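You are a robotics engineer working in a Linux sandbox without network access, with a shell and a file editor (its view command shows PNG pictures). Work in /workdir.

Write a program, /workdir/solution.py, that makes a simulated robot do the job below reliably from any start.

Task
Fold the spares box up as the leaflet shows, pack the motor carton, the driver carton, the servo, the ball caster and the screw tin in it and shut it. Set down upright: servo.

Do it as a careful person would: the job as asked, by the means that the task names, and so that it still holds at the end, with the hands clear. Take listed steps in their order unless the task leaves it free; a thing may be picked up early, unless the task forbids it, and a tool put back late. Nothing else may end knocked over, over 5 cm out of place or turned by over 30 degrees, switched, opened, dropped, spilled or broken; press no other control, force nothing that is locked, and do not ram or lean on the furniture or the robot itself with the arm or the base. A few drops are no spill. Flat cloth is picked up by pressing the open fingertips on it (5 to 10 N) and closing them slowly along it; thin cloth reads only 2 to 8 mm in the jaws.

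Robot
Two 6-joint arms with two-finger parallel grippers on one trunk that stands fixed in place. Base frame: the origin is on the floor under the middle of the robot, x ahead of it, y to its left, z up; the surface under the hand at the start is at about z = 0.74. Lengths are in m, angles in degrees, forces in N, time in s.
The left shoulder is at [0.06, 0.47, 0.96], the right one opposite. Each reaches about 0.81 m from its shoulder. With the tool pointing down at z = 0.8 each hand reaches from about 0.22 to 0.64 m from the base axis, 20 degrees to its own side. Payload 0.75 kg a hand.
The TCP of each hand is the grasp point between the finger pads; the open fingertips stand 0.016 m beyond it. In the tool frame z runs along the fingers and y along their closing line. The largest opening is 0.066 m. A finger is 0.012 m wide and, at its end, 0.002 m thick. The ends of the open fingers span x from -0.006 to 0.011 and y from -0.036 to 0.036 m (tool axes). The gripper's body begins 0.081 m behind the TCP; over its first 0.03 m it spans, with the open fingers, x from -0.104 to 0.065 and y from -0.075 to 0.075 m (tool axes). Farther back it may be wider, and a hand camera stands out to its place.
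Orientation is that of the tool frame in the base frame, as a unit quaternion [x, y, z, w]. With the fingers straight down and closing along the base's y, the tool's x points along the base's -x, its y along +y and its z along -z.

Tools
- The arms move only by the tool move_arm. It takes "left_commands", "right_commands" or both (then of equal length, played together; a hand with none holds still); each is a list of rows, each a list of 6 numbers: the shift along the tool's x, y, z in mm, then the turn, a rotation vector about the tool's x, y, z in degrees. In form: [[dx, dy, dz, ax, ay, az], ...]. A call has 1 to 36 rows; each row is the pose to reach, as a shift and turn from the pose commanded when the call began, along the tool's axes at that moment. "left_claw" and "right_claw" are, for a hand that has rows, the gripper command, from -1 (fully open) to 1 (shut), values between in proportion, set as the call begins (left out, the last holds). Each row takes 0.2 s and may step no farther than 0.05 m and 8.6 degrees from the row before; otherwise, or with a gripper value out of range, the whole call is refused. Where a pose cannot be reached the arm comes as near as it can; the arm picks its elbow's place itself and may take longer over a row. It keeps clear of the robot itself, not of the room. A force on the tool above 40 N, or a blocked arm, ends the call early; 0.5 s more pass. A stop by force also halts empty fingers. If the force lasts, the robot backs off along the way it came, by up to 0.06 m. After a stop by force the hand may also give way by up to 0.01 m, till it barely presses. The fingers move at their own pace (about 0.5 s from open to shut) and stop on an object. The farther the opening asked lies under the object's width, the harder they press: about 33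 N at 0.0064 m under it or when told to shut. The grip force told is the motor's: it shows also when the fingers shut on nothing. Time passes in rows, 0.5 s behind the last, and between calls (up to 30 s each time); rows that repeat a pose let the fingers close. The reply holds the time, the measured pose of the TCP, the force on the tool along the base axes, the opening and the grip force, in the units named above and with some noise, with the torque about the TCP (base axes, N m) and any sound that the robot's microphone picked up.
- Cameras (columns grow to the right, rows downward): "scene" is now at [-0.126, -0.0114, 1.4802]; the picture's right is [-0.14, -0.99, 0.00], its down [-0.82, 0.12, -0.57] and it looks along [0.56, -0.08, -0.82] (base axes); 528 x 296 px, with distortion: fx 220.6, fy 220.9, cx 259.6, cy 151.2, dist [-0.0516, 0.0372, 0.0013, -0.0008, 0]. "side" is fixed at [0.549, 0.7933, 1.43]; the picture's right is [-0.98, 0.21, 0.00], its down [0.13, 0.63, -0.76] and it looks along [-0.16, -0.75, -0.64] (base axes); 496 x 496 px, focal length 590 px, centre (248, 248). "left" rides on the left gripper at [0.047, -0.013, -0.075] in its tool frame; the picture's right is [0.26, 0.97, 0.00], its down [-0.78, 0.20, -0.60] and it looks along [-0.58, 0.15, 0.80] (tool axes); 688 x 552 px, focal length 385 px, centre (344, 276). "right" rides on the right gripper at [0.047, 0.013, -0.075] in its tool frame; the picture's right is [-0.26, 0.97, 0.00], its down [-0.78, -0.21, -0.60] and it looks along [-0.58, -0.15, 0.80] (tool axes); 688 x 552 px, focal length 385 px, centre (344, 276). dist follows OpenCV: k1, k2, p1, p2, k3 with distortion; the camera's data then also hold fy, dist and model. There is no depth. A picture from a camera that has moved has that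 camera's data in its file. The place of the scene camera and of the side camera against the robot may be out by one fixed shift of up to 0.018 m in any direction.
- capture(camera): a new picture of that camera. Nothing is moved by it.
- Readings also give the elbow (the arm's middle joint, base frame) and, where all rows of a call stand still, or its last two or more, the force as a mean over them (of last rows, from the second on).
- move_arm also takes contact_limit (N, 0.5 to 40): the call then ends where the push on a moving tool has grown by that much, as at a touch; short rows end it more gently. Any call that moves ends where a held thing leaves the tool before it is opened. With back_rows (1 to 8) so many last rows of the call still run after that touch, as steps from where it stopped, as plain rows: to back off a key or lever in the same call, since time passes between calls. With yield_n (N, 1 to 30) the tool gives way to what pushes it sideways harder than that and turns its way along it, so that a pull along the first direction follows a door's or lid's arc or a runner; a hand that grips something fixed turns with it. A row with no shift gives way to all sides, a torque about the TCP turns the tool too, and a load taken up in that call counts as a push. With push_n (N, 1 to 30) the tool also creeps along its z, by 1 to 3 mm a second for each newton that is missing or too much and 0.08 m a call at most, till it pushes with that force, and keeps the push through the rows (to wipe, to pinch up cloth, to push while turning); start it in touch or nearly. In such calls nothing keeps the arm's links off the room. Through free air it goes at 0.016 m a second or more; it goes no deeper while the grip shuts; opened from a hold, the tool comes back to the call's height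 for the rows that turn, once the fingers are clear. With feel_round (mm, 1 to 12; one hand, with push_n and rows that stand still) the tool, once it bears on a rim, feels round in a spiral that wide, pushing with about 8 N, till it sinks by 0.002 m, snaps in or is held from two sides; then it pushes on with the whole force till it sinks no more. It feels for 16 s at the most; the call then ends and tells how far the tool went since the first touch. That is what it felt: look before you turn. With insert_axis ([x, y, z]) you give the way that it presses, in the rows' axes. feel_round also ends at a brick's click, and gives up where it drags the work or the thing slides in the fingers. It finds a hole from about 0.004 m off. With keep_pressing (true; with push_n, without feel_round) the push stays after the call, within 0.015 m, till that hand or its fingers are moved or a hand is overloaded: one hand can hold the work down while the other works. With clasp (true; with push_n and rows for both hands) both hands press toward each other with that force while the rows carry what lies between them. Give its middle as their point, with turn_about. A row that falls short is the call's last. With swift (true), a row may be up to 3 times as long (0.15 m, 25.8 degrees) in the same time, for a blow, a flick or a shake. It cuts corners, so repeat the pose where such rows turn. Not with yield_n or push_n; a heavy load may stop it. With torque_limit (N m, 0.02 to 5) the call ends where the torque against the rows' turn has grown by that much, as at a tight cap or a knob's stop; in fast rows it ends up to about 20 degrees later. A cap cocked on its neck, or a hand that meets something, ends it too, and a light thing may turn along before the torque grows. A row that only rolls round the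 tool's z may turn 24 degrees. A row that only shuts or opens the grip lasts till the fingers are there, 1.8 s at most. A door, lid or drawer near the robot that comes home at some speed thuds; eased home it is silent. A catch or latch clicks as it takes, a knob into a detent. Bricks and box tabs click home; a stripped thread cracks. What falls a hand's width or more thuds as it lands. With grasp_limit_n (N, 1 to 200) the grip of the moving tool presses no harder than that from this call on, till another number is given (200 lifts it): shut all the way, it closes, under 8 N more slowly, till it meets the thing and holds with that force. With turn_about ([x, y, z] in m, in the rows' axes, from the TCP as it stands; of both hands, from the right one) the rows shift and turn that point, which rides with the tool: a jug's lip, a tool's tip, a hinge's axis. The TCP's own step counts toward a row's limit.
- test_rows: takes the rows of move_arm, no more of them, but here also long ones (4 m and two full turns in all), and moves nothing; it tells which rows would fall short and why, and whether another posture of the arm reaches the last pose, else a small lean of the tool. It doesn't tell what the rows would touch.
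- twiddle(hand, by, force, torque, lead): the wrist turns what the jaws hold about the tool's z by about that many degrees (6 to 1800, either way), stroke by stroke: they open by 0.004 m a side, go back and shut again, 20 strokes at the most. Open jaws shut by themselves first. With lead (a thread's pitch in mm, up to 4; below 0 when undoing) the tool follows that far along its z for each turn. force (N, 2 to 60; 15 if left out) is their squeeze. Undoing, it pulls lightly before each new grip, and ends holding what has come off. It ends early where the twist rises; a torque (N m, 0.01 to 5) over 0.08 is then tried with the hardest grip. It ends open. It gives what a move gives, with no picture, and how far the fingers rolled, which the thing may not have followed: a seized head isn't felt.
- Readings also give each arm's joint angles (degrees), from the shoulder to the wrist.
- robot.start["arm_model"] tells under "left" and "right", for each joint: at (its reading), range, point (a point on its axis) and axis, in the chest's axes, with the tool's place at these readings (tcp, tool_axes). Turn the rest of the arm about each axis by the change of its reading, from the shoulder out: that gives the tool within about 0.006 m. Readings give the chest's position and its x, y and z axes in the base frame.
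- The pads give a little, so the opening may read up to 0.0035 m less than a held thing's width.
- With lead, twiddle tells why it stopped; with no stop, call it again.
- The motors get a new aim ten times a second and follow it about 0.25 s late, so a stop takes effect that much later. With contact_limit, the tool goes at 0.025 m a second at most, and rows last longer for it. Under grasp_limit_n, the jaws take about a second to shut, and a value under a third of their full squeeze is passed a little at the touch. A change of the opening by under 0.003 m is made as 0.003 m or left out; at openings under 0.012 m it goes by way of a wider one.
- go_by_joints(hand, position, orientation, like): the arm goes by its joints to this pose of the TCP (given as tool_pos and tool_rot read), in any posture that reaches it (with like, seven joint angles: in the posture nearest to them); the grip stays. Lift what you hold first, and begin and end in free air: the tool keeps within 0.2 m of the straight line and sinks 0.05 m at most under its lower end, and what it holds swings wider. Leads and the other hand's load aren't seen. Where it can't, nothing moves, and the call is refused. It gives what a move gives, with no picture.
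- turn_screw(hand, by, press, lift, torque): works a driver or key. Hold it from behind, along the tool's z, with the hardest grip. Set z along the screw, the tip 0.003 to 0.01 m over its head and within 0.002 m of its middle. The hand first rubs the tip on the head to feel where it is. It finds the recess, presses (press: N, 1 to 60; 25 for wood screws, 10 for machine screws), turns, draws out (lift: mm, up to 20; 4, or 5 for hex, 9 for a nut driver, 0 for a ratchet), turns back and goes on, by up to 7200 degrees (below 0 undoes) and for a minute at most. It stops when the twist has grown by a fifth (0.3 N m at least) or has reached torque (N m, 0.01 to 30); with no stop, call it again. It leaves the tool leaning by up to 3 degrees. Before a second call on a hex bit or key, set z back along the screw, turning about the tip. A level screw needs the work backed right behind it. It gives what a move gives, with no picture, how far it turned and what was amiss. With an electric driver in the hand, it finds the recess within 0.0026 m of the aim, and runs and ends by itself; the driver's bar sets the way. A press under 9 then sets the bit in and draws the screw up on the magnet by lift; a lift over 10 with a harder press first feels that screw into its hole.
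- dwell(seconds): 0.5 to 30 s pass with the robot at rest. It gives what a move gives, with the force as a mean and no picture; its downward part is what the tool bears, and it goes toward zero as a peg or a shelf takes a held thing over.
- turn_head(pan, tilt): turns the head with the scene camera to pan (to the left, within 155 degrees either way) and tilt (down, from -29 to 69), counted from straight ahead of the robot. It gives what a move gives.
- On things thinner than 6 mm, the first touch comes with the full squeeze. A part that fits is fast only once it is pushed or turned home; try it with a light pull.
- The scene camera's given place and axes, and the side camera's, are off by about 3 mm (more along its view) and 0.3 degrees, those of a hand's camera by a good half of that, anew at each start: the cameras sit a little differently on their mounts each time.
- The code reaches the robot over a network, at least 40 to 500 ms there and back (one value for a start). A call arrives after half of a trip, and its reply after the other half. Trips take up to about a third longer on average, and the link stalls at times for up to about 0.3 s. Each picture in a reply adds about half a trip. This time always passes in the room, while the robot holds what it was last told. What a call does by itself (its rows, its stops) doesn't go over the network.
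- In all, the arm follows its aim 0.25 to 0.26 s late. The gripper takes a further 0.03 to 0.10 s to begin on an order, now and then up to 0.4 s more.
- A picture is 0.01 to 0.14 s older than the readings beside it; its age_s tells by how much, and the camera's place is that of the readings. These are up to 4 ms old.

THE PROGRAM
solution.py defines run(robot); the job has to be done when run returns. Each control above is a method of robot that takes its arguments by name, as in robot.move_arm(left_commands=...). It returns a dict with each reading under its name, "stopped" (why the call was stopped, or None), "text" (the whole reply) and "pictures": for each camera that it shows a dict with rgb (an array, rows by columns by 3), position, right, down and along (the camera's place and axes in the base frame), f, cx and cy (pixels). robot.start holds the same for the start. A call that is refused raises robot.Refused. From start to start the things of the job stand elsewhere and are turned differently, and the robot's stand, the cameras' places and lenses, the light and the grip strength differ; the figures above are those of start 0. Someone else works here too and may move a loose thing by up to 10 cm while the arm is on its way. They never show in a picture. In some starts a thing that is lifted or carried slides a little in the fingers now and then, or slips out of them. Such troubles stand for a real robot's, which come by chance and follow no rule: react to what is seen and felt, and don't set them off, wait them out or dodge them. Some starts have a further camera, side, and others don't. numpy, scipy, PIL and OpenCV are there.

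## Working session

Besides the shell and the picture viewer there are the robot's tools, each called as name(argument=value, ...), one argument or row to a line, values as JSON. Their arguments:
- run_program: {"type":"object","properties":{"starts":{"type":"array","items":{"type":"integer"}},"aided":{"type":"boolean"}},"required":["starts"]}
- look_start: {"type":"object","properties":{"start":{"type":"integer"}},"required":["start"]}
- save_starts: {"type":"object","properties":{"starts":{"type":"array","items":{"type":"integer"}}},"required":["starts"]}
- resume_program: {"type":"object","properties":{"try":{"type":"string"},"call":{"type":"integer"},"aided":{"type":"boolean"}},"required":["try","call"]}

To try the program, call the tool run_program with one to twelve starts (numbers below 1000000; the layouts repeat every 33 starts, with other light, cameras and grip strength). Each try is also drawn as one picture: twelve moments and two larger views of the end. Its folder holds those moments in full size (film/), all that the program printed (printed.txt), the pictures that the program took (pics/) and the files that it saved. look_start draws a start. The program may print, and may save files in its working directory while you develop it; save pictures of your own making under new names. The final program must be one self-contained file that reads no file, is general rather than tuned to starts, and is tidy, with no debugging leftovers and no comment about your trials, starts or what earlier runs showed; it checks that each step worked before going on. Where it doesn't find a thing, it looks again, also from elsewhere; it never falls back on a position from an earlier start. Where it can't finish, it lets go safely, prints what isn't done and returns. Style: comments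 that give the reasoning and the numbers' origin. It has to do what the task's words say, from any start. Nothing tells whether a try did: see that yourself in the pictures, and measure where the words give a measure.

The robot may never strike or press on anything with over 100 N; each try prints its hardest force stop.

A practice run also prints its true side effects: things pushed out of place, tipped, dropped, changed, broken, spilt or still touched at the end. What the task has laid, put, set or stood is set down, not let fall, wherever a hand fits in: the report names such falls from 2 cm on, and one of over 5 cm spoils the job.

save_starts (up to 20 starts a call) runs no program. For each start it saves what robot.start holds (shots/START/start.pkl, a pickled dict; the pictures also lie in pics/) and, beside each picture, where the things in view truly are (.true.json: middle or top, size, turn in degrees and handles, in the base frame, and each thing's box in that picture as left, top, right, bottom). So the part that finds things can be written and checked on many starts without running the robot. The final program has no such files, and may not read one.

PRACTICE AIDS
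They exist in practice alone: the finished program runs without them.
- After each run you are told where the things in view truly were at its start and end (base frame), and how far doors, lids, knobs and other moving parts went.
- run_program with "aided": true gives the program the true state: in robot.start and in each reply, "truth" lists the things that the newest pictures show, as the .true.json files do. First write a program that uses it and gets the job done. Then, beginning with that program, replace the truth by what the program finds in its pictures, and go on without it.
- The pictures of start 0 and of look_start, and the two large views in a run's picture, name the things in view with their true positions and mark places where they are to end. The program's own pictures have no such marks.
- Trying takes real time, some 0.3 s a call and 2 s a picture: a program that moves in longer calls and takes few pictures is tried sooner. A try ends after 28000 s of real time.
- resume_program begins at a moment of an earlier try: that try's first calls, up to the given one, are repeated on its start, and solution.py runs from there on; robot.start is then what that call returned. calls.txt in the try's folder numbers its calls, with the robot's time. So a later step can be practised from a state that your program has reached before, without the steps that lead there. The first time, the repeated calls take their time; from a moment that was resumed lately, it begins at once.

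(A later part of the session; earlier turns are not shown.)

```bash
cd /workdir; wc -l src/*.py v/*.py
```

```text
    85 src/a_head.py
   305 src/b_arm.py
    55 src/c_box.py
   201 src/d_see.py
   314 src/e_watch.py
   384 src/f_fold.py
   266 src/g_items.py
   232 src/h_job.py
    19 v/avg.py
    22 v/cal.py
    20 v/cal2.py
    44 v/cal3.py
    14 v/cal4.py
    34 v/cal5.py
    16 v/cal6.py
    50 v/chk.py
    18 v/col.py
    15 v/crop.py
     4 v/dev.py
    52 v/dry.py
    80 v/exp.py
    19 v/fing.py
    74 v/flat.py
    15 v/g.py
    28 v/kin.py
    21 v/lay.py
    15 v/m.py
    11 v/show_avg.py
    14 v/stiff.py
    17 v/t_cal.py
    15 v/t_cal2.py
    23 v/t_cal3.py
    59 v/t_design.py
    18 v/t_dry.py
    25 v/t_edge.py
    13 v/t_find.py
    18 v/t_find2.py
    11 v/t_ground.py
    13 v/t_hand.py
    12 v/t_items0.py
    10 v/t_items1.py
    25 v/t_look.py
    15 v/t_mount.py
    23 v/t_p2.py
     9 v/t_p3.py
    40 v/t_plan.py
    15 v/t_pose.py
    25 v/t_slot.py
    16 v/t_views.py
    70 v/x2.py
    79 v/x3.py
  2978 total
```

```bash
cd /workdir; cat src/a_head.py src/b_arm.py src/c_box.py
```

```text
import re
from collections import namedtuple
from itertools import product

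import numpy as np
import cv2
from scipy.spatial.transform import Rotation as Rot

HANDS = ("left", "right")
TABLE = 0.74            # height of the table top, as the task gives it
UP = np.array([0.0, 0.0, 1.0])
DEG = np.pi / 180


class GiveUp(Exception):
    """A step could not be done, even after trying again."""


class Upset(Exception):
    """Something unexpected has happened: let go, look again and start the step anew."""


# ---------------------------------------------------------------- geometry

def unit(v):
    v = np.asarray(v, float)
    return v / np.linalg.norm(v, axis=-1, keepdims=True)


def turn(axis, angle):
    """Rotation matrix about a unit axis (Rodrigues), angle in radians."""
    x, y, z = axis
    k = np.array([[0, -z, y], [z, 0, -x], [-y, x, 0]])
    return np.eye(3) + np.sin(angle) * k + (1 - np.cos(angle)) * (k @ k)


def rotvec(R):
    return cv2.Rodrigues(np.ascontiguousarray(R[:3, :3]))[0][:, 0]


def pose(R=None, p=(0, 0, 0)):
    T = np.eye(4)
    if R is not None:
        T[:3, :3] = R
    T[:3, 3] = p
    return T


def twist(x):
    """Pose from a shift and a rotation vector."""
    return pose(cv2.Rodrigues(np.array(x[3:6], float))[0], x[:3])


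def inv(T):
    R = T[:3, :3].T
    return pose(R, -R @ T[:3, 3])


def apply(T, P):
    return np.asarray(P, float) @ T[:3, :3].T + T[:3, 3]


def shifted(T, d):
    return pose(T[:3, :3], T[:3, 3] + d)


def blend(A, B, s):
    R = A[:3, :3] @ cv2.Rodrigues(s * rotvec(A[:3, :3].T @ B[:3, :3]))[0]
    return pose(R, (1 - s) * A[:3, 3] + s * B[:3, 3])


def apart(A, B):
    """Distance and angle between two poses."""
    return np.linalg.norm(A[:3, 3] - B[:3, 3]), np.linalg.norm(rotvec(A[:3, :3].T @ B[:3, :3]))


def wrap(a):
    return (a + np.pi) % (2 * np.pi) - np.pi


def tool_axes(along, closing):
    """Tool orientation: fingers along `along`, closing line nearest to `closing`."""
    z = unit(along)
    y = unit(closing - z * np.dot(closing, z))
    return np.stack([np.cross(y, z), y, z], 1)


# ---------------------------------------------------------------- the arms

JOINTS = [0, 1, 3, 4, 5, 6]     # the third joint of the readings is a dummy
TIP = np.array([0.005, 0.0, 0.016])    # end of the shut fingers in the tool frame
OPEN = 0.066
WRIST = 0.2             # from the TCP back to where the three wrist axes meet


class Arm:
    """Kinematics of one arm, the errors of its readings and the friction of its joints."""

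    # Spread of the error terms before anything is seen: joint zeros (6), shift (3) and
    # tilt (2) of the base, sag of shoulder and elbow per N m (2), scale of the waist (1),
    # and the seat of the hand camera (6). They follow the task's "millimetres and degrees".
    SPREAD = np.r_[np.array([1.2, 1.5, 1.5, 3, 3, 3]) * DEG, [0.004] * 3, [0.5 * DEG] * 2,
                   [0.06 * DEG] * 2, 0.006, [0.0016] * 3, [0.2 * DEG] * 3]

    STIFF = np.array([120.0, 265, 227, 25, 60, 20])     # N m per radian of each joint

    def __init__(self, start, hand):
        self.hand = hand
        self.side = 1 if hand == "left" else -1
        model, chest = start["arm_model"][hand], np.array(start["chest position"])
        self.q0 = np.radians(model["at"])[JOINTS]
        self.points = np.array(model["point"])[JOINTS] + chest
        self.axes = unit(np.array(model["axis"])[JOINTS])
        self.limits = np.radians(model["range"])[JOINTS]
        self.home = pose(Rot.from_matrix(np.array(model["tool_axes"]).T).as_matrix(),
                         model["tcp"] + chest)
        self.shoulder = self.points[1]
        self.mount = pose(Rot.from_euler("ZXZ", [-90 - 14.83 * self.side, 36.65, 180],
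                                         degrees=True).as_matrix(),
                          (0.0474, -0.0126 * self.side, -0.0753))
        self.errors = np.zeros(len(self.SPREAD))
        self.q = self.q0.copy()
        self.command = self.home.copy()     # pose that the motors were last told
        self.goal = None                    # true pose last aimed at
        self.width = start[hand + "_width"]
        self.force = np.zeros(3)
        # Command less reading while a joint turns up or down; refined from every free move.
        self.lag_up = np.radians([0.18, -0.1, 0.12, 0.25, 0.3, 0.15])
        self.lag_down = np.radians([-0.22, -2.3, -0.8, -0.25, -0.4, -0.25])

    def chain(self, q):
        """Nominal tool pose, and each joint's point and axis."""
        R, t = np.eye(3), np.zeros(3)
        points, axes = np.empty((6, 3)), np.empty((6, 3))
        for j in range(6):
            p = self.points[j]
            points[j], axes[j] = R @ p + t, R @ self.axes[j]
            r = turn(self.axes[j], q[j] - self.q0[j])
            t = t + R @ (p - r @ p)
            R = R @ r
        return pose(R, t) @ self.home, points, axes

    def weight(self, q):
        """Rough torque of the arm's own weight on shoulder and elbow (N m)."""
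        _, points, _ = self.chain(q)
        radial = unit(points[4] - points[1] - UP * (points[4] - points[1])[2])
        r = (points - points[1]) @ radial
        elbow = 9.81 * (0.7 * (r[3] - r[2]) + 0.75 * (r[5] - r[2]))
        return np.array([elbow + 9.81 * 1.9 * r[2], elbow])

    def actual(self, q, errors=None):
        """True tool pose at the joint readings q."""
        e = self.errors if errors is None else errors
        bent = q + e[:6]
        bent[0] += e[13] * (q[0] - 0.9)
        bent[1:3] += e[11:13] * (self.weight(q) - (7.0, 3.0))
        base = twist(np.r_[0, 0, 0, e[9:11], 0])
        base[:3, 3] = e[6:9] + self.shoulder - base[:3, :3] @ self.shoulder
        return base @ self.chain(bent)[0]

    def camera(self, q, errors=None):
        e = self.errors if errors is None else errors
        return self.actual(q, e) @ self.mount @ twist(e[14:20])

    def nominal_joints(self, T, q, rounds=40):
        """Damped Newton steps to the joints at which the nominal tool is at T."""
        q = q.copy()
        for _ in range(rounds):
            C, points, axes = self.chain(q)
            miss = np.r_[T[:3, 3] - C[:3, 3], 0.2 * rotvec(T[:3, :3] @ C[:3, :3].T)]
            if miss @ miss < 1e-9:
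                break
            J = np.vstack([np.cross(axes, C[:3, 3] - points).T, 0.2 * axes.T])
            step = np.linalg.solve(J.T @ J + 2e-5 * np.eye(6), J.T @ miss)
            q = np.clip(q + step * min(1, 0.4 / max(abs(step).max(), 1e-9)), *self.limits.T)
        return q, np.linalg.norm(miss)

    def posture(self, T):
        """Joints for T with the elbow up and the wrist bent down, in closed form."""
        centre = T[:3, 3] - WRIST * T[:3, 2]
        q = np.r_[self.q0[0], 0.3, 1.1, 0, 0, 0]
        for _ in range(12):
            _, points, axes = self.chain(q)
            J = np.cross(axes[:3], points[4] - points[:3]).T
            step = np.linalg.solve(J.T @ J + 1e-4 * np.eye(3), J.T @ (centre - points[4]))
            q[:3] = np.clip(q[:3] + np.clip(step, -0.5, 0.5), *self.limits[:3].T)
        C, _, axes = self.chain(q)
        F = np.stack([axes[3], axes[4], np.cross(axes[3], axes[4])], 1)
        q[3:] = Rot.from_matrix(F.T @ T[:3, :3] @ C[:3, :3].T @ F).as_euler("XYX")
        q[5] *= np.sign(axes[3] @ axes[5])
        return np.clip(q, *self.limits.T)

    def solve(self, T, q=None):
        """Joint readings at which the tool truly is at T, and the miss left over."""
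        q = self.q if q is None else q
        for _ in range(6):
            aim = T @ inv(self.actual(q)) @ self.chain(q)[0]
            last, (q, miss) = q, self.nominal_joints(aim, q)
            if abs(q - last).max() < 0.004:
                break
        return q, miss

    def read(self, reply):
        """The pose reading is finer than the joint readings, so it is used to refine them."""
        h = self.hand
        T = pose(Rot.from_quat(reply[h + "_tool_rot"]).as_matrix(), reply[h + "_tool_pos"])
        q = np.radians(reply[h + "_joint angles"])[JOINTS]
        C, points, axes = self.chain(q)
        w = np.array([1 / 1e-4] * 3 + [1 / 1e-3] * 3)
        J = np.vstack([np.cross(axes, C[:3, 3] - points).T, axes.T]) * w[:, None]
        miss = np.r_[T[:3, 3] - C[:3, 3], rotvec(T[:3, :3] @ C[:3, :3].T)] * w
        self.q = q + np.linalg.solve(J.T @ J + np.eye(6) / 1e-3 ** 2, J.T @ miss)
        self.width = reply[h + "_width"]
        self.force = np.array(reply.get(h + "_mean force", reply[h + "_contact_force"]), float)

    @property
    def now(self):
        return self.actual(self.q)

    def lags(self, q):
        """Lag when turning up and down; the shoulder's grows with the weight on it."""
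        scale = np.ones(6)
        scale[1] = 0.45 + 0.55 * self.weight(q)[0] / 7.0
        return self.lag_up * scale, self.lag_down * scale, scale

    def commands(self, poses, hold, relax, push=None, firm=True):
        """Motor poses that lead the tool through the true poses in spite of friction.

        A joint starts to turn only when its command leads it by the lag, so the lag is
        added in the direction in which each joint has to go. With `relax` the command
        then returns to the middle of that band, where the joints do not creep.
        """
        q = at = self.q
        lead = np.zeros(6)
        moved = np.zeros(6)
        out = []
        for T in poses:
            q, miss = self.solve(T, q)
            if miss > 0.004:
                raise Upset(f"the {self.hand} arm cannot reach {T[:3, 3].round(3)}")
            step = q - at
            go = abs(step) > 0.04 * DEG
            moved = np.where(go, np.where(np.sign(step) == lead, moved, 0) + abs(step), moved)
            lead = np.where(go, np.sign(step), lead)
            at = np.where(go, q, at)
            up, down, _ = self.lags(q)
            bend = np.zeros(6)
            if push is not None:
                C, points, axes = self.chain(q)
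                bend = np.cross(axes, apply(C, TIP) - points) @ push / self.STIFF
                if firm:
                    lead[1] = np.sign(bend[1])
            out.append(self.chain(q + bend + (up + down) / 2 + lead * (up - down) / 2)[0])
        self.aim = (q, lead, moved)
        out += [out[-1]] * hold
        if relax:
            out.append(self.chain(q + (up + down) / 2)[0])
        return out

    def learn(self):
        """Refine the lags from where a move through free air has ended."""
        q, lead, moved = self.aim
        miss = np.clip((q - self.q) / self.lags(q)[2], -0.6 * DEG, 0.6 * DEG)
        gain = np.where(moved > 1.0 * DEG, 0.25, 0.0)
        self.lag_up += gain * miss * (lead > 0)
        self.lag_down += gain * miss * (lead < 0)
        self.lag_down = np.minimum(self.lag_down, self.lag_up)


def line(A, poses, step, angle=7 * DEG):
    """Poses from A through `poses`, no more than `step` apart."""
    out = []
    for B in poses:
        d, a = apart(A, B)
        n = int(max(d / step, a / angle) - 1e-6) + 1
        out += [blend(A, B, (i + 1) / n) for i in range(n)]
        A = B
    return out


class Body:
    """Moves the two arms in terms of true poses."""

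    def __init__(self, robot):
        self.robot = robot
        self.arms = {h: Arm(robot.start, h) for h in HANDS}
        self.load = None        # the loose thing that is being carried
        self.clicks = 0
        self.take(robot.start)

    def take(self, reply):
        self.reply = reply
        self.clicks += sum(t.count("click") for t in reply["text"].splitlines() if t.startswith("heard"))
        for arm in self.arms.values():
            arm.read(reply)
        return reply

    def send(self, commands, claws=None, **extra):
        """Play motor poses; the shorter list waits at its end. False if a touch ended them."""
        todo = [{h: c[min(i, len(c) - 1)] for h, c in commands.items()}
                for i in range(max(map(len, commands.values())))]
        while todo:
            rows, last = [], {h: self.arms[h].command for h in commands}
            for nxt in todo:
                # A row may step 0.05 m and 8.6 degrees; longer steps are split.
                gaps = [apart(last[h], nxt[h]) for h in nxt]
                k = int(max(max(d / 0.048, a / (8.3 * DEG)) for d, a in gaps)) + 1
                rows += [{h: blend(last[h], nxt[h], (j + 1) / k) for h in nxt} for j in range(k)]
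                last = nxt
            rows, todo, call = rows[:36], rows[36:], dict(extra)
            for h in commands:
                origin = inv(self.arms[h].command)
                steps = [origin @ row[h] for row in rows]
                call[h + "_commands"] = [np.r_[E[:3, 3] * 1000, rotvec(E) / DEG].tolist() for E in steps]
                self.arms[h].command = rows[-1][h]
                if claws and h in claws:
                    call[h + "_claw"] = float(np.clip(1 - 2 * claws[h] / OPEN, -1, 1))
            why = self.take(self.robot.move_arm(**call))["stopped"]
            if why:
                for arm in self.arms.values():
                    arm.command = arm.chain(arm.q)[0]
                row = re.search(r"stopped in row (\d+)", self.reply["text"])
                # Card that slides between the pads is reported as lost; the move goes on.
                if "held thing" in why and row and not self.load:
                    todo = rows[int(row[1]) - 1:] + todo
                elif "contact_limit" in extra and "held thing" not in why:
                    return False
                else:
                    raise Upset(why)
        return True

    def follow(self, paths, step=0.03, claws=None, hold=1, relax=True, free=False, push={}, onward=False, firm=True, **extra):
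        """Lead each hand through its true poses. `free` says that nothing is touched."""
        commands = {}
        for h, poses in paths.items():
            arm = self.arms[h]
            commands[h] = arm.commands(line(arm.goal if onward else arm.now, poses, step), hold, relax and h not in push, push.get(h), firm)
            arm.goal = poses[-1]
        done = self.send(commands, claws, **extra)
        if done and free:
            for h in paths:
                self.arms[h].learn()
        return done

    def press(self, hand, poses, push=(0, 0, 0), most=20, claws=None, **extra):
        """Go from pose to pose against a spring, finding the force it takes from the arm's give."""
        arm, push = self.arms[hand], np.array(push, float)
        for T in poses:
            if not self.follow({hand: [T]}, step=0.008, onward=True, push={hand: push}, hold=0, claws=claws, firm=False, **extra):
                break
            C, points, axes = arm.chain(arm.q)
            J = np.cross(axes, apply(C, TIP) - points)
            push = push + 0.6 * np.linalg.solve(J.T / arm.STIFF @ J, apply(T, TIP) - apply(arm.now, TIP))
            push *= min(1, most / max(np.linalg.norm(push), 1e-6))
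            self.note("  press %s %s" % (push.round(), (1000 * (apply(arm.now, TIP) - apply(T, TIP))).round()), hand)
        return push

    def settle(self, hand, T, within=0.001, tries=3):
        """Repeat the aim until the readings put the fingertips within reach of it."""
        arm = self.arms[hand]
        for _ in range(tries):
            if np.linalg.norm(apply(arm.now, TIP) - apply(T, TIP)) < within:
                return True
            self.follow({hand: [T]})
        return False

    def jump(self, hand, T):
        """Go by the joints through free air; this also fixes what the motors are told."""
        arm = self.arms[hand]
        self.swing(hand, arm.solve(T, arm.posture(T))[0])
        arm.goal = T

    def swing(self, hand, q, depth=3):
        arm = self.arms[hand]
        up, down, _ = arm.lags(q)
        C = arm.chain(q + (up + down) / 2)[0]
        try:
            self.take(self.robot.go_by_joints(hand=hand, position=C[:3, 3].tolist(),
                                              orientation=Rot.from_matrix(C[:3, :3]).as_quat().tolist(),
                                              like=np.insert(np.degrees(q), 2, 0).tolist()))
        except self.robot.Refused as refusal:
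            # A wide swing is refused; its halves stay nearer to their straight lines.
            if not depth:
                raise Upset(f"the {hand} arm finds no way") from refusal
            self.swing(hand, (arm.q + q) / 2, depth - 1)
            return self.swing(hand, q, depth - 1)
        arm.command = C

    def grip(self, hand, width, rows=3, **extra):
        self.send({hand: [self.arms[hand].command] * rows}, {hand: width}, **extra)


# ---------------------------------------------------------------- the blank

# Box frame, in mm: origin under the middle of the floor, u across towards the side wall
# that is far from the robot, v towards the lid, z up. Sizes were measured on the blank.
CARD = 3.0
U, V, Z = np.eye(3)
NEAR, FAR, FRONT, REAR = -1, 1, -1, 1


def mirrored(half):
    return half + [(-u, v) for u, v in reversed(half)]


def blank():
    """Each panel's parent, a point of its crease, its way out from there and its outline."""
    panels = {
        "floor": (None, (0, 0), V, mirrored([(91.5, -76.5), (91.5, 76.5)])),
        "front": ("floor", (0, -76.5), -V, mirrored([(94.3, -121.5), (94.3, -76.5)])),
        "rim": ("front", (0, -121.5), -V, mirrored([(89.9, -128.5), (90, -121.5)])),
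        "inner": ("rim", (0, -128.5), -V, mirrored([(33, -171.7), (35, -175), (67, -175), (69, -171.7),
                                                    (87.3, -171.7), (89.9, -128.5)])),
        "back": ("floor", (0, 76.5), V, mirrored([(92.5, 76.5), (92.5, 121.7)])),
        "lid": ("back", (0, 121.7), V, mirrored([(88.2, 121.7), (88.2, 265)])),
        "flap": ("lid", (0, 265), V, mirrored([(82.7, 265), (70.7, 302)])),
    }
    for s in (NEAR, FAR):
        def flip(points):
            return [(s * u, v) for u, v in points[::s]]
        panels["side", s] = ("floor", (91.5 * s, 0), s * U,
                             flip([(91.5, -74.3), (137.5, -74.3), (137.5, 74.3), (91.5, 74.3)]))
        panels["ear", s, FRONT] = (("side", s), (115 * s, -73.5), -V, flip(
            [(95.7, -132.3), (125.5, -132.3), (136, -112.3), (136, -73.5), (95.7, -73.5)]))
        panels["ear", s, REAR] = (("side", s), (115 * s, 73.5), V, flip(
            [(95.2, 73.5), (135.7, 73.5), (135.7, 106), (125.7, 126.2), (95.2, 126.2)]))
        panels["wing", s] = ("lid", (87 * s, 200), s * U, flip(
            [(87, 128), (95, 129.8), (103, 135), (110, 143), (117, 154), (124.7, 167.5),
             (124.7, 243.8), (87, 258.5)]))
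    return panels


PANELS = blank()
CREASES = list(PANELS)[1:]


def fold(angles):
    """Where each panel of the flat blank goes (4 x 4, mm) at these crease angles (degrees)."""
    frames = {"floor": np.eye(4)}
    for name in CREASES:
        parent, point, out, _ = PANELS[name]
        R = turn(np.cross(out, Z), angles.get(name, 0) * DEG)
        p = np.r_[point, CARD / 2]
        frames[name] = frames[parent] @ pose(R, p - R @ p)
    return frames
```

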